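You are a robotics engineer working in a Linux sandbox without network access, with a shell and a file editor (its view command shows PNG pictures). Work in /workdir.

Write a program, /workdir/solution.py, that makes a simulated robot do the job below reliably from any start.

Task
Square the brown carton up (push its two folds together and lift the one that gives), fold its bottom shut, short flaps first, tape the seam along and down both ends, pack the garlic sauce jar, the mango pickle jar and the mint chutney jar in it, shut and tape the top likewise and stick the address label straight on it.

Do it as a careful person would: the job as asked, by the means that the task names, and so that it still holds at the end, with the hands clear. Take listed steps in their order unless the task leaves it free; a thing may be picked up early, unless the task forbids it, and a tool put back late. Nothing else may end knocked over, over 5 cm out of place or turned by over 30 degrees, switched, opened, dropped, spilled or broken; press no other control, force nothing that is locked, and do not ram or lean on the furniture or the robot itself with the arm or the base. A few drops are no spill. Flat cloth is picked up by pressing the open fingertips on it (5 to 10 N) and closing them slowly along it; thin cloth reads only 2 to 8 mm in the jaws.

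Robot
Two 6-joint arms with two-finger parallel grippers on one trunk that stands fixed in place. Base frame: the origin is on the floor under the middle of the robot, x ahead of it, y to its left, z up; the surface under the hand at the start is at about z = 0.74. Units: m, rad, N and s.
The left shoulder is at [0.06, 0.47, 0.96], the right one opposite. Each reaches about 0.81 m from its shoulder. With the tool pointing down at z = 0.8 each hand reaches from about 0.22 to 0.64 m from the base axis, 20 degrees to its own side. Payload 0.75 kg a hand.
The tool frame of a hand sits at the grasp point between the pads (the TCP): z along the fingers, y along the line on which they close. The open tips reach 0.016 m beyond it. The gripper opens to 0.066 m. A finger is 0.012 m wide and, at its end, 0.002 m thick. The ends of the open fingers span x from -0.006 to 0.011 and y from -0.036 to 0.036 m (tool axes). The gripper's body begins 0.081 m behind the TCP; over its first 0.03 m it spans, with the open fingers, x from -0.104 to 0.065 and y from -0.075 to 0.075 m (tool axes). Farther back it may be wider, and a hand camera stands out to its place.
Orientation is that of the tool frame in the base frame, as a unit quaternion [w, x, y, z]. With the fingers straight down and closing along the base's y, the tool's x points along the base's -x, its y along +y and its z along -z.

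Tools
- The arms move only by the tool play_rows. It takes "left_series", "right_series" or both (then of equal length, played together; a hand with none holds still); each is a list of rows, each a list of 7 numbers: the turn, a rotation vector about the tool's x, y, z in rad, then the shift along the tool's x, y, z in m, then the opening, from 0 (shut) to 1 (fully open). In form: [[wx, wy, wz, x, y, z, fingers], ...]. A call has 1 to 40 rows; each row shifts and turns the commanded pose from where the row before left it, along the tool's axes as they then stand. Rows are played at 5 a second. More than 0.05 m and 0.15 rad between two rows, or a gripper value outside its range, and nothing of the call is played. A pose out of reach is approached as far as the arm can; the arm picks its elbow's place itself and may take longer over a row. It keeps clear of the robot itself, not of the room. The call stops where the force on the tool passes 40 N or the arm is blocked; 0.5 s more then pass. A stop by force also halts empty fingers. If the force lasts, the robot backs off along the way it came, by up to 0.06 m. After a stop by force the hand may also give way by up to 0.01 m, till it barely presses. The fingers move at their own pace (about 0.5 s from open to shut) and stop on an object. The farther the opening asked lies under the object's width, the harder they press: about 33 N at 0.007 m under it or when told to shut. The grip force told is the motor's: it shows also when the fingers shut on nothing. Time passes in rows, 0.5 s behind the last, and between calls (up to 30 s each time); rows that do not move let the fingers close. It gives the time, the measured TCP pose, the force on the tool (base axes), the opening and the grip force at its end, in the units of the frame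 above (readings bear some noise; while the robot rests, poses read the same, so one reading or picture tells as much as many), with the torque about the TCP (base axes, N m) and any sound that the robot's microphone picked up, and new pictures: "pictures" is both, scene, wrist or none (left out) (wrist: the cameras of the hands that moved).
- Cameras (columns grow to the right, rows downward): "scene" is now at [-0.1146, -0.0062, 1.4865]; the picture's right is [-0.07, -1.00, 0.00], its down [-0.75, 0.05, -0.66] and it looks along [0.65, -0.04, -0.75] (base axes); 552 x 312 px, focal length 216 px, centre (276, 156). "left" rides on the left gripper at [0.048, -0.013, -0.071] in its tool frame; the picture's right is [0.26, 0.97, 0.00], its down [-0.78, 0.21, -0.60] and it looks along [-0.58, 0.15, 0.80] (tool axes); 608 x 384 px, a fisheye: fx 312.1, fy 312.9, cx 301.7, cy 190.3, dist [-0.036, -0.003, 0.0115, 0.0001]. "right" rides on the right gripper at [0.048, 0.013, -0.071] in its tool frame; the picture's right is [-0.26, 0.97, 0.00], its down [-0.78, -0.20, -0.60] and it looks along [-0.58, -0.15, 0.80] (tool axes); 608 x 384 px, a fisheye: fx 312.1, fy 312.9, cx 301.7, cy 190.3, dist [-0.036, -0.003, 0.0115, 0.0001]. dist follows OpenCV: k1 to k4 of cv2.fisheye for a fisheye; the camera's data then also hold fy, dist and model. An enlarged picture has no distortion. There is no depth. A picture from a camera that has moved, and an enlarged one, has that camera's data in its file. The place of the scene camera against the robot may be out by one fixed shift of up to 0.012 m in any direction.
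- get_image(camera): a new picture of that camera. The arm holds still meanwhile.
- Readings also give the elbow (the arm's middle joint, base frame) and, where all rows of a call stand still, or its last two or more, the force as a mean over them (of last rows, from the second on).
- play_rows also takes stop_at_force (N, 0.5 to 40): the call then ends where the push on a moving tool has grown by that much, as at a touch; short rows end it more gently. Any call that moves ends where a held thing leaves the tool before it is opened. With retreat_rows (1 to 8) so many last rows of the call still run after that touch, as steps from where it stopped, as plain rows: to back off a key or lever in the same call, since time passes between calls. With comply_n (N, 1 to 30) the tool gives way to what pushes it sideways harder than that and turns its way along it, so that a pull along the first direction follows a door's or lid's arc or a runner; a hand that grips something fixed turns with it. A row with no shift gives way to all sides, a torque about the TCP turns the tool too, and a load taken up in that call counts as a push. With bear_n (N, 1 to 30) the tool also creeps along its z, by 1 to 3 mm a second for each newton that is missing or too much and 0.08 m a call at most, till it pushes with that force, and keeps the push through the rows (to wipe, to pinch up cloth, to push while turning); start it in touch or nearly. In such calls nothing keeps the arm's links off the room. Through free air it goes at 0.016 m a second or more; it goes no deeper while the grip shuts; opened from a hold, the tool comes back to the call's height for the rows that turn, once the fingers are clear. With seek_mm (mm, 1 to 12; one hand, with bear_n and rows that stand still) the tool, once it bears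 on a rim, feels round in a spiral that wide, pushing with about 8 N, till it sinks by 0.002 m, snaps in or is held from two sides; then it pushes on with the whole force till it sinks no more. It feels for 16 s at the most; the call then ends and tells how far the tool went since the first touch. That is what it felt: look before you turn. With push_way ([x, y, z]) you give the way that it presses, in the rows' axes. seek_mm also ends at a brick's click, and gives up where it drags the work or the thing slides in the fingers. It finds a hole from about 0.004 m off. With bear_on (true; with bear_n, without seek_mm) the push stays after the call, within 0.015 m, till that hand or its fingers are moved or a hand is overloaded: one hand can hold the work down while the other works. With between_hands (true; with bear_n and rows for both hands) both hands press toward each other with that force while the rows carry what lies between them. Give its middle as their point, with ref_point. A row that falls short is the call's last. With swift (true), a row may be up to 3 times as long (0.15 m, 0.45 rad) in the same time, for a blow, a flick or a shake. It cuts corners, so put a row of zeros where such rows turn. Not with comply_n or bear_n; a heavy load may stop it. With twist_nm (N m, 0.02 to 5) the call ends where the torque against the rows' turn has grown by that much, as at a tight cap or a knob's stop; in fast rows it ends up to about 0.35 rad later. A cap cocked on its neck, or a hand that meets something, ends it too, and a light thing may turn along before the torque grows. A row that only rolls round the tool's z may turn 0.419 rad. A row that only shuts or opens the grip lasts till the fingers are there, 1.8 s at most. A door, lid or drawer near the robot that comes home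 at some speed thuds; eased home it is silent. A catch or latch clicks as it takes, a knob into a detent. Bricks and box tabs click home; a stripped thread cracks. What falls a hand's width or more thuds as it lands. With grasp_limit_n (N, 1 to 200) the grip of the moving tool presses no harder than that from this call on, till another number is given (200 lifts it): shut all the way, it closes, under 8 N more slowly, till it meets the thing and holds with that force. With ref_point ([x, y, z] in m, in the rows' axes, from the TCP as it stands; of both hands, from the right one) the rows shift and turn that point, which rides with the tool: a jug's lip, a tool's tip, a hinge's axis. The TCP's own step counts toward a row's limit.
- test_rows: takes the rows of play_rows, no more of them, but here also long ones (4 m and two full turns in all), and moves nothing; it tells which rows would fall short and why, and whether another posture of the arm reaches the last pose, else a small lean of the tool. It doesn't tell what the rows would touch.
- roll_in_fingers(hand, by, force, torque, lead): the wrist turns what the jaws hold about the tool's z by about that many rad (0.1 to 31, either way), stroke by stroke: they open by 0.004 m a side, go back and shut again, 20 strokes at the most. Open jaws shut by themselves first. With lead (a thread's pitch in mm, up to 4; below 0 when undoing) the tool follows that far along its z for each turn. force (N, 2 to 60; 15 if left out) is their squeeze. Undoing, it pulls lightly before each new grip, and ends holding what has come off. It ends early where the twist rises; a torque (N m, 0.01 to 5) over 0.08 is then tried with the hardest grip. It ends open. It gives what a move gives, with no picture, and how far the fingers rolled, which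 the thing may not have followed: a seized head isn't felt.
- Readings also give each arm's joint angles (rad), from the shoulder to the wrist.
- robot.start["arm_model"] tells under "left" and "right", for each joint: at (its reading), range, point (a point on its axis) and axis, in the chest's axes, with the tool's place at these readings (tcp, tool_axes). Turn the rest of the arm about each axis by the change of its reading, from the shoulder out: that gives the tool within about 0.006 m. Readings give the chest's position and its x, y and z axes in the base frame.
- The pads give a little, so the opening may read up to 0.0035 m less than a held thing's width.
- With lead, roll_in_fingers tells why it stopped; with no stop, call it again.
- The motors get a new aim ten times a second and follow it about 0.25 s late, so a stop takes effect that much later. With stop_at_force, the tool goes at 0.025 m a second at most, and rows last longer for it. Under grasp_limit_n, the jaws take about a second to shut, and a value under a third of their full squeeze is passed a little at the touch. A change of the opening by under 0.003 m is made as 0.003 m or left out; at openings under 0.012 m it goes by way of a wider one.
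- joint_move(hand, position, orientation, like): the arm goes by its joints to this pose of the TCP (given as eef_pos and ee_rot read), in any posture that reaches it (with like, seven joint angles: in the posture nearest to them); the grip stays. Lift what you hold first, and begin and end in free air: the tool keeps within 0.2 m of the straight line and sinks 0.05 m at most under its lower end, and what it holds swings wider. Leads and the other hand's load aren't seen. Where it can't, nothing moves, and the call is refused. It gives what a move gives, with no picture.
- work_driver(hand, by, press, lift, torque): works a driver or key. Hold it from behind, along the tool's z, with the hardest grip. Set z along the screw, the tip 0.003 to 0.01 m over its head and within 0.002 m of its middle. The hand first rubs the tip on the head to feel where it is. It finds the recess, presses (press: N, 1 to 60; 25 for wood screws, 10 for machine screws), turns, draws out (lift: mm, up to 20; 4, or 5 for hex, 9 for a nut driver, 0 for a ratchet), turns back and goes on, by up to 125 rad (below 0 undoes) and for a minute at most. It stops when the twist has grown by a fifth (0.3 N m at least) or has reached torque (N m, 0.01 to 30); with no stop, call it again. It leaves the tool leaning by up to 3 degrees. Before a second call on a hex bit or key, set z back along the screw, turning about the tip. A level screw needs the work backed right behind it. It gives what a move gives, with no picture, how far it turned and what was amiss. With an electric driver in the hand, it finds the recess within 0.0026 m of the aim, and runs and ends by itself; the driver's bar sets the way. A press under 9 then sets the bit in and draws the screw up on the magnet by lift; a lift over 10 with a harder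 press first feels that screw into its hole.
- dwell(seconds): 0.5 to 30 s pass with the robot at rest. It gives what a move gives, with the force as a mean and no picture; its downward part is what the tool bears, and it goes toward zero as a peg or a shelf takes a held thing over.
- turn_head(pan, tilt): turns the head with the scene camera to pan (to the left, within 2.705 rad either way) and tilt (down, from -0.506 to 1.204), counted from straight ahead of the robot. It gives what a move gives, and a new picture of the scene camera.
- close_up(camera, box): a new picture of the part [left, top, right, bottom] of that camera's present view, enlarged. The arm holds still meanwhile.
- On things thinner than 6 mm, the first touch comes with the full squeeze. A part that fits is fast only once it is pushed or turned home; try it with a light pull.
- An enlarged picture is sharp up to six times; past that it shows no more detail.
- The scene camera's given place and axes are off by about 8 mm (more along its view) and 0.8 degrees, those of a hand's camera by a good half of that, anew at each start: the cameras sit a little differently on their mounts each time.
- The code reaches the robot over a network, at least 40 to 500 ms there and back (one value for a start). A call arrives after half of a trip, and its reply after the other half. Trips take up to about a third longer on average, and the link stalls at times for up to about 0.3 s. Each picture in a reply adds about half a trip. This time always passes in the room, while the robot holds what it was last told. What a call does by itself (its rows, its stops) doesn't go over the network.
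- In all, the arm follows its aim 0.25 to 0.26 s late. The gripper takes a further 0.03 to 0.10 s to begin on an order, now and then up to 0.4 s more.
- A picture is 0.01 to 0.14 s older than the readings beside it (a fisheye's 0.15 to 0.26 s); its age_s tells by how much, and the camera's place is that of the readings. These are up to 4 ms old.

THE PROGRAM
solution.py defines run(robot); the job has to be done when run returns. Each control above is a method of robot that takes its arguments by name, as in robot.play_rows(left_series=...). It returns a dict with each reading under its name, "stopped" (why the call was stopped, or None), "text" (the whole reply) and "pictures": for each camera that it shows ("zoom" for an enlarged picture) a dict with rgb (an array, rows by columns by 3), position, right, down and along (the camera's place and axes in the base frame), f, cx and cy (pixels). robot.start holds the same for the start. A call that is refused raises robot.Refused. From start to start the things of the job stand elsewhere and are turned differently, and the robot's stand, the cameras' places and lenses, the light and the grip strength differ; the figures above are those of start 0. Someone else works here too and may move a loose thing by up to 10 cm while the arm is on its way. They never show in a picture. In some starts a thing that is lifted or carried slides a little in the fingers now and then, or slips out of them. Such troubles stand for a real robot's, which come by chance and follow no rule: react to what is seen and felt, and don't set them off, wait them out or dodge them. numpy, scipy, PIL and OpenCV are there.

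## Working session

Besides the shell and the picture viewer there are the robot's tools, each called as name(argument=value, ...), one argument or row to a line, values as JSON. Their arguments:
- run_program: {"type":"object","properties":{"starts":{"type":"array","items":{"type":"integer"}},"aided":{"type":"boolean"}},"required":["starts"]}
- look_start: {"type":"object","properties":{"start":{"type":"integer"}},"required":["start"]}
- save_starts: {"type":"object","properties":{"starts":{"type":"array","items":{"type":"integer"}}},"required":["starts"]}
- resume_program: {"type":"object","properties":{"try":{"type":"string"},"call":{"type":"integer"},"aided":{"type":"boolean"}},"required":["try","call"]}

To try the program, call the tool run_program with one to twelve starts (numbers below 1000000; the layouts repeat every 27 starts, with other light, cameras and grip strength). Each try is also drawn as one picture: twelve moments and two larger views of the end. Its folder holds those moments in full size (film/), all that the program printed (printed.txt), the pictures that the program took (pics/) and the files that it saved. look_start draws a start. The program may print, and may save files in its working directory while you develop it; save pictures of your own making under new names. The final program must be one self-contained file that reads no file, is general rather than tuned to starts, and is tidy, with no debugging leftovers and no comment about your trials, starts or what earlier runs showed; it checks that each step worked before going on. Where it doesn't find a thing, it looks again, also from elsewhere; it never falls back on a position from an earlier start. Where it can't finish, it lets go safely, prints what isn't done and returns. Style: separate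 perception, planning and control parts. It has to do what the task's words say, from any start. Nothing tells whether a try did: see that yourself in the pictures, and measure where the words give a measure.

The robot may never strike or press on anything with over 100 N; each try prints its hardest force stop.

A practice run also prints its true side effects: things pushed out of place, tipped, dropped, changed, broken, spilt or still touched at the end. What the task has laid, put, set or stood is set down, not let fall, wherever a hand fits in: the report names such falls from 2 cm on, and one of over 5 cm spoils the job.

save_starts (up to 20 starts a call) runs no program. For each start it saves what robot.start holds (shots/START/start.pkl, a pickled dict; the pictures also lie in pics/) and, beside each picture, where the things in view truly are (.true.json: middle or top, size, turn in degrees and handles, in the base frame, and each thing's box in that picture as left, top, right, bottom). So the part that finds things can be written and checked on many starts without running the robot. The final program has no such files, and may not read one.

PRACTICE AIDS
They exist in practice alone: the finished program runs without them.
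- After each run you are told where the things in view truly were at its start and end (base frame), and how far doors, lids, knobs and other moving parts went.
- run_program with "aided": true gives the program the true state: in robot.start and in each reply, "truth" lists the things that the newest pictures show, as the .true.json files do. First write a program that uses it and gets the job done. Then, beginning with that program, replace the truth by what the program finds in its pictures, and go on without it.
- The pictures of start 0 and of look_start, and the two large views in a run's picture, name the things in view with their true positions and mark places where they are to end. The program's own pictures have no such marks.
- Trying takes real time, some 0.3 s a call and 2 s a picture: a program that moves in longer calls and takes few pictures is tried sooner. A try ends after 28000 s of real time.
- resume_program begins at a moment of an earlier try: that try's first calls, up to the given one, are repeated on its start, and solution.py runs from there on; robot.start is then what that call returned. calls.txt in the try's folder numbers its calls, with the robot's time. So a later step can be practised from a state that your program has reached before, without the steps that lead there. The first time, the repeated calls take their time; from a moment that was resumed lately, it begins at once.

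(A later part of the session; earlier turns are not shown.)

run_program(
  starts=[245,248,249,251,253,254,256,257,258,259,261,262],
  aided=true,
)

```text
start 245: the program ran to its end; ended at 75 s after 47 calls; force stops 0; side effects: none; picture: runs/089_start245/film.png
truly, at the start (base frame, m): brown carton middle [0.498, -0.118, 0.742], turned -84.0 degrees; garlic sauce jar middle [0.422, 0.124, 0.782], turned 80.0 degrees; brown carton inside top [0.454, -0.123, 0.813], turned -84.0 degrees; mango pickle jar middle [0.435, 0.203, 0.782], turned 80.0 degrees; mint chutney jar middle [0.449, 0.281, 0.782], turned 80.0 degrees; address label middle [0.618, 0.12, 0.815], turned -68.0 degrees; brown carton left bottom flap middle [0.412, -0.091, 0.748], turned to 0.0 degrees (shut 90.0, open 0.0); brown carton front bottom flap middle [0.412, -0.127, 0.742], turned to 0.0 degrees (shut 90.0, open 0.0); brown carton back bottom flap middle [0.426, -0.266, 0.751], turned to 0.0 degrees (shut 90.0, open 0.0); preserves board middle [0.435, 0.203, 0.744], turned 80.0 degrees; brown carton left wall middle [0.494, -0.083, 0.748], turned to 2.0 degrees (shut 90.0, open 0.0); brown carton back wall middle [0.512, -0.257, 0.751], turned to 178.0 degrees (shut 90.0, open 0.0); brown carton left top flap middle [0.576, -0.075, 0.748], turned to 0.0 degrees (shut 90.0, open 0.0); brown carton front top flap middle [0.584, -0.109, 0.742], turned to 0.0 degrees (shut 90.0, open 0.0); brown carton back top flap middle [0.598, -0.249, 0.751], turned to 0.0 degrees (shut 90.0, open 0.0); label feeder middle [0.649, 0.132, 0.777], turned -68.0 degrees
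truly, at the end (base frame, m): brown carton middle [0.498, -0.118, 0.742], turned -84.0 degrees; garlic sauce jar middle [0.422, 0.124, 0.782], turned 80.0 degrees; brown carton inside top [0.454, -0.123, 0.813], turned -84.0 degrees; mango pickle jar middle [0.435, 0.203, 0.782], turned 80.0 degrees; mint chutney jar middle [0.449, 0.281, 0.782], turned 80.0 degrees; address label middle [0.618, 0.12, 0.815], turned -68.0 degrees; brown carton left wall middle [0.494, -0.083, 0.748], turned to 2.0 degrees (shut 90.0, open 0.0); brown carton left bottom flap middle [0.412, -0.091, 0.748], turned to 0.0 degrees (shut 90.0, open 0.0); brown carton left top flap middle [0.576, -0.075, 0.748], turned to 0.0 degrees (shut 90.0, open 0.0); brown carton front bottom flap middle [0.412, -0.127, 0.742], turned to 0.0 degrees (shut 90.0, open 0.0); brown carton front top flap middle [0.584, -0.109, 0.742], turned to 0.0 degrees (shut 90.0, open 0.0); label feeder middle [0.649, 0.132, 0.777], turned -68.0 degrees; preserves board middle [0.435, 0.203, 0.744], turned 80.0 degrees; brown carton back wall middle [0.512, -0.257, 0.751], turned to 178.0 degrees (shut 90.0, open 0.0); brown carton back bottom flap middle [0.426, -0.266, 0.751], turned to 0.0 degrees (shut 90.0, open 0.0); brown carton back top flap middle [0.598, -0.249, 0.751], turned to 0.0 degrees (shut 90.0, open 0.0)
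truly, parts that move: brown carton left bottom flap turns from 90 (shut) to 0 (open) degrees: 0 at the start, 0 to 0 on the way, 0 at the end; brown carton front bottom flap turns from 90 (shut) to 0 (open) degrees: 0 at the start, 0 to 0 on the way, 0 at the end; brown carton back bottom flap turns from 90 (shut) to 0 (open) degrees: 0 at the start, 0 to 0 on the way, 0 at the end; brown carton left wall turns from 90 (shut) to 0 (open) degrees: 2 at the start, 2 to 2 on the way, 2 at the end; brown carton back wall turns from 90 (shut) to 0 (open) degrees: 178 at the start, 178 to 178 on the way, 178 at the end; brown carton left top flap turns from 90 (shut) to 0 (open) degrees: 0 at the start, 0 to 0 on the way, 0 at the end; brown carton front top flap turns from 90 (shut) to 0 (open) degrees: 0 at the start, 0 to 0 on the way, 0 at the end; brown carton back top flap turns from 90 (shut) to 0 (open) degrees: 0 at the start, 0 to 0 on the way, 0 at the end
09:58:32 [37] Trouble in looking the table over: a pose was out of reach
[39] Trouble in looking the table over: the left hand cannot reach [ 0.465 -0.009  0.9  ]
[41] Trouble in looking the table over: the left hand cannot reach [ 0.465 -0.009  0.899]
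[43] Trouble in looking the table over: the left hand cannot reach [ 0.465 -0.009  0.9  ]
[45] Trouble in looking the table over: the left hand cannot reach [ 0.465 -0.009  0.9  ]
[47] Trouble in letting go: the left hand cannot reach [ 0.465 -0.009  0.9  ]
steps 0:72 cpu 4 10:01:03

start 248: the program ran to its end; ended at 346 s after 199 calls; force stops 1, the hardest at 40 N; side effects: carton back bottom is still touched; carton right bottom is still touched; picture: runs/089_start248/film.png
truly, at the start (base frame, m): brown carton middle [0.456, -0.092, 0.742], turned -88.0 degrees; garlic sauce jar middle [0.414, 0.3, 0.782], turned -101.0 degrees; brown carton inside top [0.411, -0.093, 0.813], turned -88.0 degrees; mango pickle jar middle [0.398, 0.222, 0.782], turned -101.0 degrees; mint chutney jar middle [0.382, 0.143, 0.782], turned -101.0 degrees; address label middle [0.523, 0.158, 0.815], turned -84.0 degrees; preserves board middle [0.398, 0.222, 0.744], turned -101.0 degrees; label feeder middle [0.556, 0.162, 0.777], turned -84.0 degrees; brown carton left bottom flap middle [0.372, -0.059, 0.748], turned to 0.0 degrees (shut 90.0, open 0.0); brown carton front bottom flap middle [0.37, -0.094, 0.742], turned to 0.0 degrees (shut 90.0, open 0.0); brown carton left wall middle [0.455, -0.057, 0.748], turned to 2.0 degrees (shut 90.0, open 0.0); brown carton back bottom flap middle [0.374, -0.234, 0.751], turned to 0.0 degrees (shut 90.0, open 0.0); red napkin middle [0.578, 0.476, 0.755], its own corners [[0.609, 0.51, 0.741], [0.659, 0.46, 0.741], [0.622, 0.398, 0.741], [0.486, 0.552, 0.741]], 32% lying open; brown carton back wall middle [0.46, -0.232, 0.751], turned to 178.0 degrees (shut 90.0, open 0.0); brown carton left top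 flap middle [0.537, -0.054, 0.748], turned to 0.0 degrees (shut 90.0, open 0.0); brown carton front top flap middle [0.542, -0.089, 0.742], turned to 0.0 degrees (shut 90.0, open 0.0)
truly, at the end (base frame, m): brown carton middle [0.255, -0.389, 0.896], turned -103.0 degrees; garlic sauce jar middle [0.414, 0.3, 0.782], turned -101.0 degrees; brown carton inside top [0.33, -0.384, 0.935], turned -103.0 degrees; mango pickle jar middle [0.398, 0.222, 0.782], turned -101.0 degrees; mint chutney jar middle [0.382, 0.143, 0.782], turned -101.0 degrees; address label middle [0.523, 0.158, 0.815], turned -84.0 degrees; brown carton back bottom flap middle [0.392, -0.378, 0.969], turned to 21.3 degrees (shut 90.0, open 0.0); brown carton right bottom flap middle [0.317, -0.44, 0.978], turned to 81.8 degrees (shut 90.0, open 0.0); brown carton front bottom flap middle [0.277, -0.35, 0.969], turned to 21.3 degrees (shut 90.0, open 0.0); brown carton back wall middle [0.395, -0.422, 0.896], turned to 90.1 degrees (shut 90.0, open 0.0); brown carton left bottom flap middle [0.345, -0.32, 0.905], turned to 81.8 degrees (shut 90.0, open 0.0); brown carton right wall middle [0.304, -0.495, 0.951], turned to 89.9 degrees (shut 90.0, open 0.0); brown carton left wall middle [0.346, -0.316, 0.842], turned to 89.9 degrees (shut 90.0, open 0.0); brown carton back top flap middle [0.384, -0.465, 0.822], turned to 0.4 degrees (shut 90.0, open 0.0); brown carton right top flap middle [0.294, -0.536, 0.88], turned to 0.0 degrees (shut 90.0, open 0.0); brown carton front top flap middle [0.245, -0.432, 0.822], turned to 1.0 degrees (shut 90.0, open 0.0)
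truly, parts that move: brown carton left bottom flap turns from 90 (shut) to 0 (open) degrees: 0 at the start, 0 to 85.1 on the way, 81.8 at the end; brown carton front bottom flap turns from 90 (shut) to 0 (open) degrees: 0 at the start, 0 to 31.4 on the way, 21.3 at the end; brown carton left wall turns from 90 (shut) to 0 (open) degrees: 2 at the start, 2 to 135 on the way, 89.9 at the end; brown carton back bottom flap turns from 90 (shut) to 0 (open) degrees: 0 at the start, -0.7 to 40.2 on the way, 21.3 at the end; brown carton back wall turns from 90 (shut) to 0 (open) degrees: 178 at the start, 45 to 178 on the way, 90.1 at the end; brown carton left top flap turns from 90 (shut) to 0 (open) degrees: 0 at the start, 0 to 0 on the way, -0 at the end; brown carton front top flap turns from 90 (shut) to 0 (open) degrees: 0 at the start, -0.6 to 3.2 on the way, 1 at the end; brown carton right bottom flap turns from 90 (shut) to 0 (open) degrees: -0 at the start, -0.2 to 86.2 on the way, 81.8 at the end
09:59:13 [164] Trouble in folding the bottom shut: the carton is not to be seen as it should be
[173] Trouble in folding the bottom shut: the tape gun is not to be seen
[180] Trouble in folding the bottom shut: the tape gun is not to be seen
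[187] Trouble in folding the bottom shut: the tape gun is not to be seen
[195] Trouble in folding the bottom shut: the tape gun is not to be seen
[199] Trouble in letting go: stopped in row 12 (right hand): the force on the tool passed its limit at 40 N (the rea
steps 0:147 1:251 2:326 cpu 29 10:10:03

start 249: the program ran to its end; ended at 638 s after 400 calls; force stops 0; side effects: none; picture: runs/089_start249/film.png
truly, at the start (base frame, m): brown carton middle [0.399, -0.104, 0.742], turned -76.0 degrees; garlic sauce jar middle [0.351, 0.33, 0.782], turned -75.0 degrees; brown carton inside top [0.356, -0.115, 0.813], turned -76.0 degrees; mango pickle jar middle [0.372, 0.253, 0.782], turned -75.0 degrees; mint chutney jar middle [0.393, 0.176, 0.782], turned -75.0 degrees; address label middle [0.532, 0.211, 0.815], turned -80.0 degrees; brown carton left bottom flap middle [0.311, -0.09, 0.748], turned to 0.0 degrees (shut 90.0, open 0.0); brown carton front bottom flap middle [0.315, -0.125, 0.742], turned to 0.0 degrees (shut 90.0, open 0.0); brown carton left wall middle [0.391, -0.07, 0.748], turned to 2.0 degrees (shut 90.0, open 0.0); preserves board middle [0.372, 0.253, 0.744], turned -75.0 degrees; label feeder middle [0.565, 0.217, 0.777], turned -80.0 degrees; brown carton left top flap middle [0.471, -0.051, 0.748], turned to 0.0 degrees (shut 90.0, open 0.0); brown carton front top flap middle [0.483, -0.084, 0.742], turned to 0.0 degrees (shut 90.0, open 0.0); brown carton back bottom flap middle [0.348, -0.261, 0.751], turned to 0.0 degrees (shut 90.0, open 0.0); red napkin middle [0.578, 0.426, 0.755], its own corners [[0.609, 0.46, 0.741], [0.659, 0.41, 0.741], [0.622, 0.348, 0.741], [0.486, 0.502, 0.741]], 32% lying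 open; brown carton back wall middle [0.432, -0.241, 0.751], turned to 178.0 degrees (shut 90.0, open 0.0)
truly, at the end (base frame, m): brown carton middle [0.399, -0.104, 0.742], turned -76.0 degrees; garlic sauce jar middle [0.351, 0.33, 0.782], turned -75.0 degrees; brown carton inside top [0.356, -0.115, 0.813], turned -76.0 degrees; mango pickle jar middle [0.372, 0.253, 0.782], turned -75.0 degrees; mint chutney jar middle [0.393, 0.176, 0.782], turned -75.0 degrees; address label middle [0.532, 0.211, 0.815], turned -80.0 degrees; red tape gun middle [0.433, -0.495, 0.769], turned 10.0 degrees; brown carton back bottom flap middle [0.348, -0.261, 0.751], turned to 0.0 degrees (shut 90.0, open 0.0); preserves board middle [0.372, 0.253, 0.744], turned -75.0 degrees; brown carton back wall middle [0.432, -0.241, 0.751], turned to 178.0 degrees (shut 90.0, open 0.0)
truly, parts that move: brown carton left bottom flap turns from 90 (shut) to 0 (open) degrees: 0 at the start, 0 to 0 on the way, 0 at the end; brown carton front bottom flap turns from 90 (shut) to 0 (open) degrees: 0 at the start, 0 to 0 on the way, 0 at the end; brown carton left wall turns from 90 (shut) to 0 (open) degrees: 2 at the start, 2 to 2 on the way, 2 at the end; brown carton left top flap turns from 90 (shut) to 0 (open) degrees: 0 at the start, 0 to 0 on the way, 0 at the end; brown carton front top flap turns from 90 (shut) to 0 (open) degrees: 0 at the start, 0 to 0 on the way, 0 at the end; brown carton back bottom flap turns from 90 (shut) to 0 (open) degrees: 0 at the start, 0 to 0 on the way, 0 at the end; brown carton back wall turns from 90 (shut) to 0 (open) degrees: 178 at the start, 178 to 178 on the way, 178 at the end; brown carton back top flap turns from 90 (shut) to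 0 (open) degrees: 0 at the start, 0 to 0 on the way, 0 at the end
09:59:14 [78] Trouble in looking the table over: the views of the carton do not agree
[158] Trouble in looking the table over: the views of the carton do not agree
[239] Trouble in looking the table over: the views of the carton do not agree
[319] Trouble in looking the table over: the views of the carton do not agree
[400] Trouble in looking the table over: the views of the carton do not agree
[400] Not done: looking the table over, squaring the carton up, folding the bottom shut, taping the bottom, turning 
steps 0:635 cpu 37 10:17:30

start 251: the program ran to its end; ended at 313 s after 181 calls; force stops 5, the hardest at 42 N; side effects: carton left bottom is still touched; picture: runs/089_start251/film.png
truly, at the start (base frame, m): brown carton middle [0.453, -0.021, 0.742], turned -78.0 degrees; garlic sauce jar middle [0.312, 0.176, 0.782], turned 76.0 degrees; brown carton inside top [0.409, -0.03, 0.813], turned -78.0 degrees; mango pickle jar middle [0.331, 0.254, 0.782], turned 76.0 degrees; mint chutney jar middle [0.35, 0.331, 0.782], turned 76.0 degrees; address label middle [0.515, 0.35, 0.815], turned -123.0 degrees; brown carton left bottom flap middle [0.365, -0.003, 0.748], turned to 0.0 degrees (shut 90.0, open 0.0); brown carton front bottom flap middle [0.368, -0.039, 0.742], turned to 0.0 degrees (shut 90.0, open 0.0); brown carton left wall middle [0.446, 0.014, 0.748], turned to 2.0 degrees (shut 90.0, open 0.0); label feeder middle [0.542, 0.332, 0.777], turned -123.0 degrees; brown carton left top flap middle [0.526, 0.031, 0.748], turned to 0.0 degrees (shut 90.0, open 0.0); brown carton back bottom flap middle [0.397, -0.176, 0.751], turned to 0.0 degrees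 (shut 90.0, open 0.0); brown carton front top flap middle [0.537, -0.003, 0.742], turned to 0.0 degrees (shut 90.0, open 0.0); brown carton back wall middle [0.482, -0.158, 0.751], turned to 178.0 degrees (shut 90.0, open 0.0); preserves board middle [0.331, 0.254, 0.744], turned 76.0 degrees; brown carton back top flap middle [0.566, -0.14, 0.751], turned to 0.0 degrees (shut 90.0, open 0.0)
truly, at the end (base frame, m): brown carton middle [0.316, 0.343, 0.99], turned 32.0 degrees; garlic sauce jar middle [0.312, 0.176, 0.782], turned 76.0 degrees; mango pickle jar middle [0.331, 0.254, 0.782], turned 76.0 degrees; address label middle [0.515, 0.35, 0.815], turned -123.0 degrees; brown carton left bottom flap middle [0.226, 0.393, 1.051], turned to 67.8 degrees (shut 90.0, open 0.0); brown carton front bottom flap middle [0.312, 0.428, 1.005], turned to 7.5 degrees (shut 90.0, open 0.0); brown carton left wall middle [0.216, 0.328, 1.071], turned to 89.9 degrees (shut 90.0, open 0.0); brown carton back bottom flap middle [0.183, 0.436, 0.968], turned to 7.5 degrees (shut 90.0, open 0.0); brown carton back wall middle [0.178, 0.352, 0.951], turned to 90.1 degrees (shut 90.0, open 0.0); brown carton right bottom flap middle [0.268, 0.42, 0.912], turned to 67.7 degrees (shut 90.0, open 0.0); brown carton left top flap middle [0.216, 0.247, 1.056], turned to 0.3 degrees (shut 90.0, open 0.0); brown carton front top flap middle [0.315, 0.258, 0.974], turned to -0.2 degrees (shut 90.0, open 0.0); brown carton right wall middle [0.277, 0.366, 0.87], turned to 89.9 degrees (shut 90.0, open 0.0); brown carton back top flap middle [0.178, 0.267, 0.935], turned to 0.8 degrees (shut 90.0, open 0.0); brown carton right top flap middle [0.276, 0.285, 0.855], turned to -0.0 degrees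 (shut 90.0, open 0.0); preserves board middle [0.331, 0.254, 0.744], turned 76.0 degrees
truly, parts that move: brown carton left bottom flap turns from 90 (shut) to 0 (open) degrees: 0 at the start, 0 to 88.5 on the way, 67.8 at the end; brown carton front bottom flap turns from 90 (shut) to 0 (open) degrees: 0 at the start, 0 to 45.7 on the way, 7.5 at the end; brown carton left wall turns from 90 (shut) to 0 (open) degrees: 2 at the start, 2 to 135 on the way, 89.9 at the end; brown carton left top flap turns from 90 (shut) to 0 (open) degrees: 0 at the start, 0 to 0.4 on the way, 0.3 at the end; brown carton back bottom flap turns from 90 (shut) to 0 (open) degrees: 0 at the start, -0.4 to 36.9 on the way, 7.5 at the end; brown carton front top flap turns from 90 (shut) to 0 (open) degrees: 0 at the start, -0.2 to 1.4 on the way, -0.2 at the end; brown carton back wall turns from 90 (shut) to 0 (open) degrees: 178 at the start, 45 to 178 on the way, 90.1 at the end; brown carton back top flap turns from 90 (shut) to 0 (open) degrees: 0 at the start, -0.1 to 0.8 on the way, 0.8 at the end
09:59:11 [149] Trouble in folding the bottom shut: stopped in row 29 (right hand): the force on the tool passed its limit at 
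[156] Trouble in folding the bottom shut: stopped in row 2 (left hand): the force on the tool passed its limit at 40
[162] Trouble in folding the bottom shut: stopped in row 4 (left hand): the force on the tool passed its limit at 40
[169] Trouble in folding the bottom shut: stopped in row 3 (right hand): the force on the tool passed its limit at 4
[176] Trouble in folding the bottom shut: stopped in row 2 (right hand): the force on the tool passed its limit at 4
[181] Not done: folding the bottom shut, taping the bottom, turning the carton over, packing the jars, folding the t
steps 0:133 1:208 2:302 cpu 21 10:08:51

start 253: the program ran to its end; ended at 301 s after 171 calls; force stops 0; side effects: carton left bottom is still touched; carton front bottom is still touched; picture: runs/089_start253/film.png
truly, at the start (base frame, m): brown carton middle [0.439, -0.092, 0.742], turned -77.0 degrees; garlic sauce jar middle [0.337, 0.386, 0.782], turned -93.0 degrees; brown carton inside top [0.395, -0.103, 0.813], turned -77.0 degrees; mango pickle jar middle [0.334, 0.306, 0.782], turned -93.0 degrees; mint chutney jar middle [0.33, 0.226, 0.782], turned -93.0 degrees; address label middle [0.504, 0.174, 0.815], turned -104.0 degrees; preserves board middle [0.334, 0.306, 0.744], turned -93.0 degrees; brown carton left bottom flap middle [0.35, -0.077, 0.748], turned to 0.0 degrees (shut 90.0, open 0.0); brown carton front bottom flap middle [0.355, -0.112, 0.742], turned to 0.0 degrees (shut 90.0, open 0.0); brown carton left wall middle [0.431, -0.058, 0.748], turned to 2.0 degrees (shut 90.0, open 0.0); label feeder middle [0.536, 0.166, 0.777], turned -104.0 degrees; brown carton left top flap middle [0.511, -0.039, 0.748], turned to 0.0 degrees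 (shut 90.0, open 0.0); brown carton back bottom flap middle [0.387, -0.248, 0.751], turned to 0.0 degrees (shut 90.0, open 0.0); brown carton front top flap middle [0.523, -0.072, 0.742], turned to 0.0 degrees (shut 90.0, open 0.0); brown carton back wall middle [0.471, -0.228, 0.751], turned to 178.0 degrees (shut 90.0, open 0.0); red napkin middle [0.578, 0.477, 0.755], its own corners [[0.609, 0.51, 0.741], [0.659, 0.46, 0.741], [0.622, 0.399, 0.741], [0.486, 0.552, 0.741]], 32% lying open
truly, at the end (base frame, m): brown carton middle [0.317, 0.366, 0.987], turned 48.0 degrees; brown carton inside top [0.247, 0.412, 0.98], turned 48.0 degrees; mango pickle jar middle [0.334, 0.306, 0.782], turned -93.0 degrees; mint chutney jar middle [0.33, 0.226, 0.782], turned -93.0 degrees; address label middle [0.504, 0.174, 0.815], turned -104.0 degrees; brown carton left bottom flap middle [0.224, 0.392, 1.045], turned to 85.8 degrees (shut 90.0, open 0.0); brown carton front bottom flap middle [0.291, 0.44, 1.007], turned to 39.4 degrees (shut 90.0, open 0.0); brown carton left wall middle [0.216, 0.333, 1.059], turned to 89.7 degrees (shut 90.0, open 0.0); brown carton back bottom flap middle [0.193, 0.45, 0.976], turned to 29.4 degrees (shut 90.0, open 0.0); brown carton back wall middle [0.181, 0.375, 0.942], turned to 90.3 degrees (shut 90.0, open 0.0); brown carton right bottom flap middle [0.269, 0.442, 0.919], turned to 85.3 degrees (shut 90.0, open 0.0); brown carton left top flap middle [0.221, 0.256, 1.03], turned to 0.0 degrees (shut 90.0, open 0.0); brown carton front top flap middle [0.322, 0.285, 0.957], turned to -0.1 degrees (shut 90.0, open 0.0); brown carton right wall middle [0.282, 0.408, 0.87], turned to 89.7 degrees (shut 90.0, open 0.0); brown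 carton back top flap middle [0.186, 0.294, 0.912], turned to 0.5 degrees (shut 90.0, open 0.0); brown carton right top flap middle [0.287, 0.331, 0.841], turned to 0.1 degrees (shut 90.0, open 0.0)
truly, parts that move: brown carton left bottom flap turns from 90 (shut) to 0 (open) degrees: 0 at the start, 0 to 86.1 on the way, 85.8 at the end; brown carton front bottom flap turns from 90 (shut) to 0 (open) degrees: 0 at the start, 0 to 41.5 on the way, 39.4 at the end; brown carton left wall turns from 90 (shut) to 0 (open) degrees: 2 at the start, 2 to 135 on the way, 89.7 at the end; brown carton left top flap turns from 90 (shut) to 0 (open) degrees: 0 at the start, 0 to 0 on the way, 0 at the end; brown carton back bottom flap turns from 90 (shut) to 0 (open) degrees: 0 at the start, -0.3 to 29.7 on the way, 29.4 at the end; brown carton front top flap turns from 90 (shut) to 0 (open) degrees: 0 at the start, -0.1 to 1.5 on the way, -0.1 at the end; brown carton back wall turns from 90 (shut) to 0 (open) degrees: 178 at the start, 45 to 178 on the way, 90.3 at the end; brown carton back top flap turns from 90 (shut) to 0 (open) degrees: 0 at the start, -0.3 to 0.5 on the way, 0.5 at the end
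09:58:36 [155] Trouble in folding the bottom shut: the carton is not to be seen as it should be
[159] Trouble in folding the bottom shut: the garlic sauce jar is not to be seen
[163] Trouble in folding the bottom shut: the garlic sauce jar is not to be seen
[167] Trouble in folding the bottom shut: the garlic sauce jar is not to be seen
[171] Trouble in folding the bottom shut: the garlic sauce jar is not to be seen
[171] Not done: folding the bottom shut, taping the bottom, turning the carton over, packing the jars, folding the t
steps 0:141 1:217 2:295 cpu 25 10:07:58

start 254: the program ran to its end; ended at 384 s after 225 calls; force stops 0; side effects: carton left bottom is still touched; carton front bottom is still touched; picture: runs/089_start254/film.png
truly, at the start (base frame, m): brown carton middle [0.438, -0.055, 0.742], turned -65.0 degrees; garlic sauce jar middle [0.37, 0.392, 0.782], turned -102.0 degrees; brown carton inside top [0.398, -0.074, 0.813], turned -65.0 degrees; mango pickle jar middle [0.353, 0.314, 0.782], turned -102.0 degrees; mint chutney jar middle [0.336, 0.235, 0.782], turned -102.0 degrees; address label middle [0.529, 0.258, 0.815], turned -111.0 degrees; brown carton left bottom flap middle [0.349, -0.058, 0.748], turned to 0.0 degrees (shut 90.0, open 0.0); brown carton front bottom flap middle [0.36, -0.091, 0.742], turned to 0.0 degrees (shut 90.0, open 0.0); preserves board middle [0.353, 0.314, 0.744], turned -102.0 degrees; brown carton left wall middle [0.423, -0.023, 0.748], turned to 2.0 degrees (shut 90.0, open 0.0); label feeder middle [0.56, 0.246, 0.777], turned -111.0 degrees; brown carton left top flap middle [0.498, 0.011, 0.748], turned to 0.0 degrees (shut 90.0, open 0.0); brown carton front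 top flap middle [0.517, -0.019, 0.742], turned to 0.0 degrees (shut 90.0, open 0.0); brown carton back bottom flap middle [0.418, -0.218, 0.751], turned to 0.0 degrees (shut 90.0, open 0.0); brown carton back wall middle [0.497, -0.182, 0.751], turned to 178.0 degrees (shut 90.0, open 0.0); red napkin middle [0.578, 0.476, 0.755], its own corners [[0.609, 0.51, 0.741], [0.659, 0.46, 0.741], [0.622, 0.398, 0.741], [0.486, 0.552, 0.741]], 32% lying open
truly, at the end (base frame, m): brown carton middle [0.316, 0.366, 0.984], turned 50.0 degrees; brown carton inside top [0.245, 0.412, 0.979], turned 50.0 degrees; mango pickle jar middle [0.353, 0.314, 0.782], turned -102.0 degrees; mint chutney jar middle [0.336, 0.235, 0.782], turned -102.0 degrees; address label middle [0.529, 0.258, 0.815], turned -111.0 degrees; brown carton left bottom flap middle [0.224, 0.392, 1.044], turned to 85.6 degrees (shut 90.0, open 0.0); brown carton front bottom flap middle [0.29, 0.44, 1.005], turned to 39.9 degrees (shut 90.0, open 0.0); brown carton left wall middle [0.216, 0.333, 1.059], turned to 89.9 degrees (shut 90.0, open 0.0); brown carton back bottom flap middle [0.191, 0.45, 0.976], turned to 29.1 degrees (shut 90.0, open 0.0); brown carton back wall middle [0.178, 0.374, 0.943], turned to 90.1 degrees (shut 90.0, open 0.0); brown carton right bottom flap middle [0.265, 0.441, 0.917], turned to 85.6 degrees (shut 90.0, open 0.0); brown carton left top flap middle [0.22, 0.256, 1.031], turned to 0.0 degrees (shut 90.0, open 0.0); brown carton front top flap middle [0.32, 0.285, 0.954], turned to -0.7 degrees (shut 90.0, open 0.0); brown carton right wall middle [0.277, 0.407, 0.868], turned to 89.9 degrees (shut 90.0, open 0.0); brown carton back top flap middle [0.183, 0.293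, 0.913], turned to 0.6 degrees (shut 90.0, open 0.0); brown carton right top flap middle [0.282, 0.33, 0.84], turned to -0.0 degrees (shut 90.0, open 0.0)
truly, parts that move: brown carton left bottom flap turns from 90 (shut) to 0 (open) degrees: 0 at the start, 0 to 85.7 on the way, 85.6 at the end; brown carton front bottom flap turns from 90 (shut) to 0 (open) degrees: 0 at the start, 0 to 40.4 on the way, 39.9 at the end; brown carton left wall turns from 90 (shut) to 0 (open) degrees: 2 at the start, 2 to 135 on the way, 89.9 at the end; brown carton left top flap turns from 90 (shut) to 0 (open) degrees: 0 at the start, 0 to 0 on the way, 0 at the end; brown carton front top flap turns from 90 (shut) to 0 (open) degrees: 0 at the start, -0.7 to 1.5 on the way, -0.7 at the end; brown carton back bottom flap turns from 90 (shut) to 0 (open) degrees: 0 at the start, -1.5 to 29.4 on the way, 29.1 at the end; brown carton back wall turns from 90 (shut) to 0 (open) degrees: 178 at the start, 45 to 178 on the way, 90.1 at the end; brown carton back top flap turns from 90 (shut) to 0 (open) degrees: 0 at the start, -0.4 to 0.6 on the way, 0.6 at the end
09:58:36 [209] Trouble in folding the bottom shut: the carton is not to be seen as it should be
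[213] Trouble in folding the bottom shut: the garlic sauce jar is not to be seen
[217] Trouble in folding the bottom shut: the garlic sauce jar is not to be seen
[221] Trouble in folding the bottom shut: the garlic sauce jar is not to be seen
[225] Trouble in folding the bottom shut: the garlic sauce jar is not to be seen
[225] Not done: folding the bottom shut, taping the bottom, turning the carton over, packing the jars, folding the t
steps 0:150 1:296 2:377 cpu 22 10:10:17

start 256: the program ran to its end; ended at 358 s after 182 calls; force stops 0; side effects: carton left bottom is still touched; carton front bottom is still touched; picture: runs/089_start256/film.png
truly, at the start (base frame, m): brown carton middle [0.461, -0.12, 0.742], turned -102.0 degrees; garlic sauce jar middle [0.386, 0.233, 0.782], turned 71.0 degrees; brown carton inside top [0.417, -0.11, 0.813], turned -102.0 degrees; mango pickle jar middle [0.412, 0.308, 0.782], turned 71.0 degrees; mint chutney jar middle [0.437, 0.384, 0.782], turned 71.0 degrees; address label middle [0.562, 0.185, 0.815], turned -87.0 degrees; brown carton left bottom flap middle [0.388, -0.068, 0.748], turned to 0.0 degrees (shut 90.0, open 0.0); brown carton front bottom flap middle [0.377, -0.101, 0.742], turned to 0.0 degrees (shut 90.0, open 0.0); brown carton left wall middle [0.469, -0.085, 0.748], turned to 2.0 degrees (shut 90.0, open 0.0); preserves board middle [0.412, 0.308, 0.744], turned 71.0 degrees; brown carton back bottom flap middle [0.347, -0.238, 0.751], turned to 0.0 degrees (shut 90.0, open 0.0); label feeder middle [0.595, 0.187, 0.777], turned -87.0 degrees; brown carton left top flap middle [0.549, -0.103, 0.748], turned to 0.0 degrees (shut 90.0, open 0.0); red napkin middle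 [0.628, 0.426, 0.755], its own corners [[0.659, 0.46, 0.741], [0.709, 0.41, 0.741], [0.672, 0.348, 0.741], [0.536, 0.502, 0.741]], 32% lying open; brown carton front top flap middle [0.545, -0.138, 0.742], turned to 0.0 degrees (shut 90.0, open 0.0); brown carton back wall middle [0.431, -0.256, 0.751], turned to 178.0 degrees (shut 90.0, open 0.0)
truly, at the end (base frame, m): brown carton middle [0.301, 0.37, 0.983], turned 53.0 degrees; garlic sauce jar middle [0.386, 0.233, 0.782], turned 71.0 degrees; brown carton inside top [0.229, 0.414, 0.979], turned 53.0 degrees; mango pickle jar middle [0.412, 0.308, 0.782], turned 71.0 degrees; address label middle [0.562, 0.185, 0.815], turned -87.0 degrees; brown carton left bottom flap middle [0.21, 0.394, 1.044], turned to 85.7 degrees (shut 90.0, open 0.0); brown carton front bottom flap middle [0.274, 0.444, 1.004], turned to 39.9 degrees (shut 90.0, open 0.0); brown carton left wall middle [0.203, 0.335, 1.059], turned to 89.8 degrees (shut 90.0, open 0.0); brown carton back bottom flap middle [0.174, 0.451, 0.977], turned to 28.9 degrees (shut 90.0, open 0.0); brown carton back wall middle [0.163, 0.375, 0.943], turned to 90.2 degrees (shut 90.0, open 0.0); brown carton right bottom flap middle [0.248, 0.444, 0.916], turned to 85.5 degrees (shut 90.0, open 0.0); brown carton left top flap middle [0.208, 0.258, 1.03], turned to -0.0 degrees (shut 90.0, open 0.0); brown carton front top flap middle [0.307, 0.289, 0.953], turned to -0.5 degrees (shut 90.0, open 0.0); brown carton right wall middle [0.261, 0.41, 0.867], turned to 89.8 degrees (shut 90.0, open 0.0); brown carton back top flap middle [0.169, 0.294, 0.913], turned to 1.3 degrees (shut 90.0, open 0.0); brown carton right top flap middle [0.266, 0.333, 0.839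], turned to 0.0 degrees (shut 90.0, open 0.0)
truly, parts that move: brown carton left bottom flap turns from 90 (shut) to 0 (open) degrees: 0 at the start, 0 to 86 on the way, 85.7 at the end; brown carton front bottom flap turns from 90 (shut) to 0 (open) degrees: 0 at the start, 0 to 41.6 on the way, 39.9 at the end; brown carton left wall turns from 90 (shut) to 0 (open) degrees: 2 at the start, 2 to 135 on the way, 89.8 at the end; brown carton back bottom flap turns from 90 (shut) to 0 (open) degrees: 0 at the start, 0 to 29.2 on the way, 28.9 at the end; brown carton left top flap turns from 90 (shut) to 0 (open) degrees: 0 at the start, 0 to 0 on the way, -0 at the end; brown carton front top flap turns from 90 (shut) to 0 (open) degrees: 0 at the start, -0.5 to 0.3 on the way, -0.5 at the end; brown carton back wall turns from 90 (shut) to 0 (open) degrees: 178 at the start, 45 to 178 on the way, 90.2 at the end; brown carton back top flap turns from 90 (shut) to 0 (open) degrees: 0 at the start, -0.1 to 1.3 on the way, 1.3 at the end
09:59:08 [156] Trouble in folding the bottom shut: the carton is not to be seen as it should be
[163] Trouble in folding the bottom shut: the mint chutney jar is not to be seen
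[169] Trouble in folding the bottom shut: the mint chutney jar is not to be seen
[176] Trouble in folding the bottom shut: the mint chutney jar is not to be seen
[182] Trouble in folding the bottom shut: the mint chutney jar is not to be seen
[182] Not done: folding the bottom shut, taping the bottom, turning the carton over, packing the jars, folding the t
steps 0:162 1:256 2:338 cpu 21 10:09:55

start 257: the program ran to its end; ended at 1079 s after 602 calls; force stops 0; side effects: none; picture: runs/089_start257/film.png
truly, at the start (base frame, m): brown carton middle [0.464, -0.107, 0.742], turned -76.0 degrees; garlic sauce jar middle [0.375, 0.195, 0.782], turned 65.0 degrees; brown carton inside top [0.421, -0.118, 0.813], turned -76.0 degrees; mango pickle jar middle [0.409, 0.267, 0.782], turned 65.0 degrees; mint chutney jar middle [0.443, 0.34, 0.782], turned 65.0 degrees; address label middle [0.572, 0.134, 0.815], turned -94.0 degrees; brown carton left bottom flap middle [0.376, -0.093, 0.748], turned to 0.0 degrees (shut 90.0, open 0.0); brown carton front bottom flap middle [0.38, -0.128, 0.742], turned to 0.0 degrees (shut 90.0, open 0.0); brown carton left wall middle [0.456, -0.073, 0.748], turned to 2.0 degrees (shut 90.0, open 0.0); brown carton left top flap middle [0.536, -0.053, 0.748], turned to 0.0 degrees (shut 90.0, open 0.0); brown carton front top flap middle [0.548, -0.086, 0.742], turned to 0.0 degrees (shut 90.0, open 0.0); brown carton back bottom flap middle [0.414, -0.264, 0.751], turned to 0.0 degrees (shut 90.0, open 0.0); preserves board middle [0.409, 0.267, 0.744], turned 65.0 degrees; brown carton back wall middle [0.498, -0.243, 0.751], turned to 178.0 degrees (shut 90.0, open 0.0); brown carton back top flap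 middle [0.582, -0.222, 0.751], turned to 0.0 degrees (shut 90.0, open 0.0); label feeder middle [0.605, 0.132, 0.777], turned -94.0 degrees
truly, at the end (base frame, m): brown carton middle [0.432, -0.076, 0.792], turned -43.0 degrees; mint chutney jar middle [0.369, -0.066, 0.78], turned 165.0 degrees; address label middle [0.411, -0.107, 0.845], turned -133.0 degrees; striped tea towel middle [0.016, 0.63, 0.987], its own corners [[0.157, 0.637, 0.862], [-0.118, 0.643, 0.861], [-0.118, 0.621, 0.87], [0.156, 0.625, 0.869]], 6% lying open; brown carton back top flap middle [0.358, -0.154, 0.843], turned to 89.9 degrees (shut 90.0, open 0.0); brown carton back wall middle [0.333, -0.18, 0.792], turned to 90.2 degrees (shut 90.0, open 0.0); brown carton right top flap middle [0.434, -0.177, 0.839], turned to 89.9 degrees (shut 90.0, open 0.0); preserves board middle [0.409, 0.268, 0.744], turned 65.0 degrees; red tape gun middle [0.49, -0.487, 0.769], turned -13.0 degrees; brown carton right wall middle [0.46, -0.202, 0.792], turned to 89.8 degrees (shut 90.0, open 0.0); brown carton left top flap middle [0.331, -0.079, 0.839], turned to 89.9 degrees (shut 90.0, open 0.0); brown carton front top flap middle [0.407, -0.102, 0.843], turned to 90.2 degrees (shut 90.0, open 0.0)
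truly, parts that move: brown carton left bottom flap turns from 90 (shut) to 0 (open) degrees: 0 at the start, 0 to 90 on the way, 89.7 at the end; brown carton front bottom flap turns from 90 (shut) to 0 (open) degrees: 0 at the start, 0 to 90.3 on the way, 90 at the end; brown carton left wall turns from 90 (shut) to 0 (open) degrees: 2 at the start, 2 to 135 on the way, 89.8 at the end; brown carton left top flap turns from 90 (shut) to 0 (open) degrees: 0 at the start, 0 to 90 on the way, 89.9 at the end; brown carton front top flap turns from 90 (shut) to 0 (open) degrees: 0 at the start, -0.8 to 90.3 on the way, 90.2 at the end; brown carton back bottom flap turns from 90 (shut) to 0 (open) degrees: 0 at the start, -0.8 to 90.3 on the way, 90 at the end; brown carton back wall turns from 90 (shut) to 0 (open) degrees: 178 at the start, 45 to 178 on the way, 90.2 at the end; brown carton back top flap turns from 90 (shut) to 0 (open) degrees: 0 at the start, -0.6 to 90.3 on the way, 89.9 at the end
09:57:56 [602] The carton is packed, taped and labelled.
steps 0:135 1:194 2:290 3:460 4:512 5:763 6:849 7:1014 8:1078 cpu 58 10:32:46

start 258: the program ran to its end; ended at 375 s after 212 calls; force stops 0; side effects: parcel garlic broken; carton left bottom is still touched; carton front bottom is still touched; picture: runs/089_start258/film.png
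truly, at the start (base frame, m): brown carton middle [0.435, 0.023, 0.742], turned -96.0 degrees; garlic sauce jar middle [0.332, 0.354, 0.782], turned -96.0 degrees; brown carton inside top [0.391, 0.028, 0.813], turned -96.0 degrees; mango pickle jar middle [0.324, 0.275, 0.782], turned -96.0 degrees; mint chutney jar middle [0.315, 0.195, 0.782], turned -96.0 degrees; address label middle [0.464, 0.285, 0.815], turned -89.0 degrees; brown carton front bottom flap middle [0.349, 0.032, 0.742], turned to 0.0 degrees (shut 90.0, open 0.0); brown carton left bottom flap middle [0.357, 0.067, 0.748], turned to 0.0 degrees (shut 90.0, open 0.0); brown carton back bottom flap middle [0.334, -0.107, 0.751], turned to 0.0 degrees (shut 90.0, open 0.0); brown carton left wall middle [0.439, 0.058, 0.748], turned to 2.0 degrees (shut 90.0, open 0.0); brown carton back wall middle [0.42, -0.116, 0.751], turned to 178.0 degrees (shut 90.0, open 0.0); label feeder middle [0.497, 0.285, 0.777], turned -89.0 degrees; brown carton left top flap middle [0.521, 0.049, 0.748], turned to 0.0 degrees (shut 90.0, open 0.0); brown carton front top flap middle [0.521, 0.013, 0.742], turned to 0.0 degrees (shut 90.0, open 0.0); brown carton back top flap middle [0.506, -0.126, 0.751], turned to 0.0 degrees (shut 90.0, open 0.0); preserves board middle [0.324, 0.275, 0.744], turned -96.0 degrees
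truly, at the end (base frame, m): brown carton middle [0.314, 0.371, 0.987], turned 48.0 degrees; garlic sauce jar middle [-8.827, 1.303, -59.978], turned -58.0 degrees; brown carton inside top [0.244, 0.417, 0.98], turned 48.0 degrees; mango pickle jar middle [0.324, 0.275, 0.782], turned -96.0 degrees; mint chutney jar middle [0.315, 0.195, 0.782], turned -96.0 degrees; address label middle [0.464, 0.285, 0.815], turned -89.0 degrees; brown carton left bottom flap middle [0.22, 0.396, 1.044], turned to 85.8 degrees (shut 90.0, open 0.0); brown carton front bottom flap middle [0.287, 0.445, 1.007], turned to 40.2 degrees (shut 90.0, open 0.0); brown carton left wall middle [0.212, 0.337, 1.058], turned to 89.8 degrees (shut 90.0, open 0.0); brown carton back bottom flap middle [0.19, 0.455, 0.975], turned to 29.7 degrees (shut 90.0, open 0.0); brown carton back wall middle [0.179, 0.38, 0.94], turned to 90.2 degrees (shut 90.0, open 0.0); brown carton right bottom flap middle [0.266, 0.447, 0.919], turned to 85.5 degrees (shut 90.0, open 0.0); brown carton left top flap middle [0.217, 0.261, 1.028], turned to 0.0 degrees (shut 90.0, open 0.0); brown carton front top flap middle [0.32, 0.291, 0.957], turned to -0.0 degrees (shut 90.0, open 0.0); brown carton right wall middle [0.281, 0.413, 0.87], turned to 89.8 degrees (shut 90.0, open 0.0); brown carton back top flap middle [0.185, 0.299, 0.91], turned to 1.4 degrees (shut 90.0, open 0.0)
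truly, parts that move: brown carton front bottom flap turns from 90 (shut) to 0 (open) degrees: 0 at the start, 0 to 42 on the way, 40.2 at the end; brown carton left bottom flap turns from 90 (shut) to 0 (open) degrees: 0 at the start, 0 to 86 on the way, 85.8 at the end; brown carton back bottom flap turns from 90 (shut) to 0 (open) degrees: 0 at the start, -0.3 to 30 on the way, 29.7 at the end; brown carton left wall turns from 90 (shut) to 0 (open) degrees: 2 at the start, 2 to 135 on the way, 89.8 at the end; brown carton back wall turns from 90 (shut) to 0 (open) degrees: 178 at the start, 45 to 178 on the way, 90.2 at the end; brown carton left top flap turns from 90 (shut) to 0 (open) degrees: 0 at the start, 0 to 0 on the way, 0 at the end; brown carton front top flap turns from 90 (shut) to 0 (open) degrees: 0 at the start, 0 to 0.4 on the way, -0 at the end; brown carton back top flap turns from 90 (shut) to 0 (open) degrees: 0 at the start, -0.5 to 1.4 on the way, 1.4 at the end
09:57:55 [179] Trouble in folding the bottom shut: the carton is not to be seen as it should be
[183] Trouble in folding the bottom shut: the garlic sauce jar is not to be seen
[187] Trouble in folding the bottom shut: the garlic sauce jar is not to be seen
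[191] Trouble in folding the bottom shut: the garlic sauce jar is not to be seen
[195] Trouble in folding the bottom shut: the garlic sauce jar is not to be seen
[212] Not done: folding the bottom shut, taping the bottom, turning the carton over, packing the jars, folding the t
steps 0:130 1:259 2:330 cpu 25 10:10:28

start 259: the program ran to its end; ended at 415 s after 214 calls; force stops 0; side effects: parcel mint broken; carton left bottom is still touched; carton front bottom is still touched; picture: runs/089_start259/film.png
truly, at the start (base frame, m): brown carton middle [0.429, -0.054, 0.742], turned -112.0 degrees; garlic sauce jar middle [0.403, 0.251, 0.782], turned 137.0 degrees; brown carton inside top [0.387, -0.037, 0.813], turned -112.0 degrees; mango pickle jar middle [0.345, 0.305, 0.782], turned 137.0 degrees; mint chutney jar middle [0.286, 0.36, 0.782], turned 137.0 degrees; address label middle [0.527, 0.186, 0.815], turned -99.0 degrees; preserves board middle [0.345, 0.305, 0.744], turned 137.0 degrees; brown carton left bottom flap middle [0.366, 0.01, 0.748], turned to 0.0 degrees (shut 90.0, open 0.0); brown carton front bottom flap middle [0.349, -0.021, 0.742], turned to 0.0 degrees (shut 90.0, open 0.0); brown carton back bottom flap middle [0.295, -0.15, 0.751], turned to 0.0 degrees (shut 90.0, open 0.0); brown carton left wall middle [0.442, -0.021, 0.748], turned to 2.0 degrees (shut 90.0, open 0.0); brown carton back wall middle [0.375, -0.183, 0.751], turned to 178.0 degrees (shut 90.0, open 0.0); label feeder middle [0.559, 0.181, 0.777], turned -99.0 degrees; red napkin middle [0.578, 0.476, 0.755], its own corners [[0.609, 0.51, 0.741], [0.659, 0.46, 0.741], [0.622, 0.398, 0.741], [0.486, 0.552, 0.741]], 32% lying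 open; brown carton left top flap middle [0.518, -0.053, 0.748], turned to 0.0 degrees (shut 90.0, open 0.0); brown carton front top flap middle [0.508, -0.087, 0.742], turned to 0.0 degrees (shut 90.0, open 0.0)
truly, at the end (base frame, m): brown carton middle [0.314, 0.372, 0.984], turned 46.0 degrees; garlic sauce jar middle [0.403, 0.251, 0.782], turned 137.0 degrees; brown carton inside top [0.244, 0.419, 0.976], turned 46.0 degrees; mango pickle jar middle [0.345, 0.305, 0.782], turned 137.0 degrees; mint chutney jar middle [-8.88, 3.237, -60.002], turned -16.0 degrees; address label middle [0.527, 0.186, 0.815], turned -99.0 degrees; brown carton left bottom flap middle [0.22, 0.399, 1.04], turned to 85.8 degrees (shut 90.0, open 0.0); brown carton front bottom flap middle [0.289, 0.447, 1.004], turned to 39.8 degrees (shut 90.0, open 0.0); brown carton left wall middle [0.211, 0.34, 1.054], turned to 89.8 degrees (shut 90.0, open 0.0); brown carton back bottom flap middle [0.19, 0.459, 0.971], turned to 26.2 degrees (shut 90.0, open 0.0); brown carton back wall middle [0.179, 0.383, 0.936], turned to 90.2 degrees (shut 90.0, open 0.0); brown carton right bottom flap middle [0.268, 0.448, 0.915], turned to 85.4 degrees (shut 90.0, open 0.0); brown carton left top flap middle [0.215, 0.263, 1.025], turned to 0.0 degrees (shut 90.0, open 0.0); brown carton front top flap middle [0.319, 0.291, 0.954], turned to -0.9 degrees (shut 90.0, open 0.0); brown carton right wall middle [0.282, 0.414, 0.867], turned to 89.8 degrees (shut 90.0, open 0.0); brown carton back top flap middle [0.184, 0.302, 0.906], turned to 1.4 degrees (shut 90.0, open 0.0)
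truly, parts that move: brown carton left bottom flap turns from 90 (shut) to 0 (open) degrees: 0 at the start, 0 to 86.2 on the way, 85.8 at the end; brown carton front bottom flap turns from 90 (shut) to 0 (open) degrees: 0 at the start, 0 to 42.1 on the way, 39.8 at the end; brown carton back bottom flap turns from 90 (shut) to 0 (open) degrees: 0 at the start, -0.4 to 26.5 on the way, 26.2 at the end; brown carton left wall turns from 90 (shut) to 0 (open) degrees: 2 at the start, 2 to 135 on the way, 89.8 at the end; brown carton back wall turns from 90 (shut) to 0 (open) degrees: 178 at the start, 45 to 178 on the way, 90.2 at the end; brown carton left top flap turns from 90 (shut) to 0 (open) degrees: 0 at the start, 0 to 0 on the way, 0 at the end; brown carton front top flap turns from 90 (shut) to 0 (open) degrees: 0 at the start, -1 to 1.3 on the way, -0.9 at the end; brown carton back top flap turns from 90 (shut) to 0 (open) degrees: 0 at the start, -0.7 to 1.4 on the way, 1.4 at the end
09:58:31 [172] Trouble in folding the bottom shut: the carton is not to be seen as it should be
[179] Trouble in folding the bottom shut: the mint chutney jar is not to be seen
[185] Trouble in folding the bottom shut: the mint chutney jar is not to be seen
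[191] Trouble in folding the bottom shut: the mint chutney jar is not to be seen
[197] Trouble in folding the bottom shut: the mint chutney jar is not to be seen
[214] Not done: folding the bottom shut, taping the bottom, turning the carton over, packing the jars, folding the t
steps 0:151 1:281 2:358 cpu 34 10:11:47

start 261: the program ran to its end; ended at 492 s after 285 calls; force stops 0; side effects: tape gun is still touched; carton back is still touched; picture: runs/089_start261/film.png
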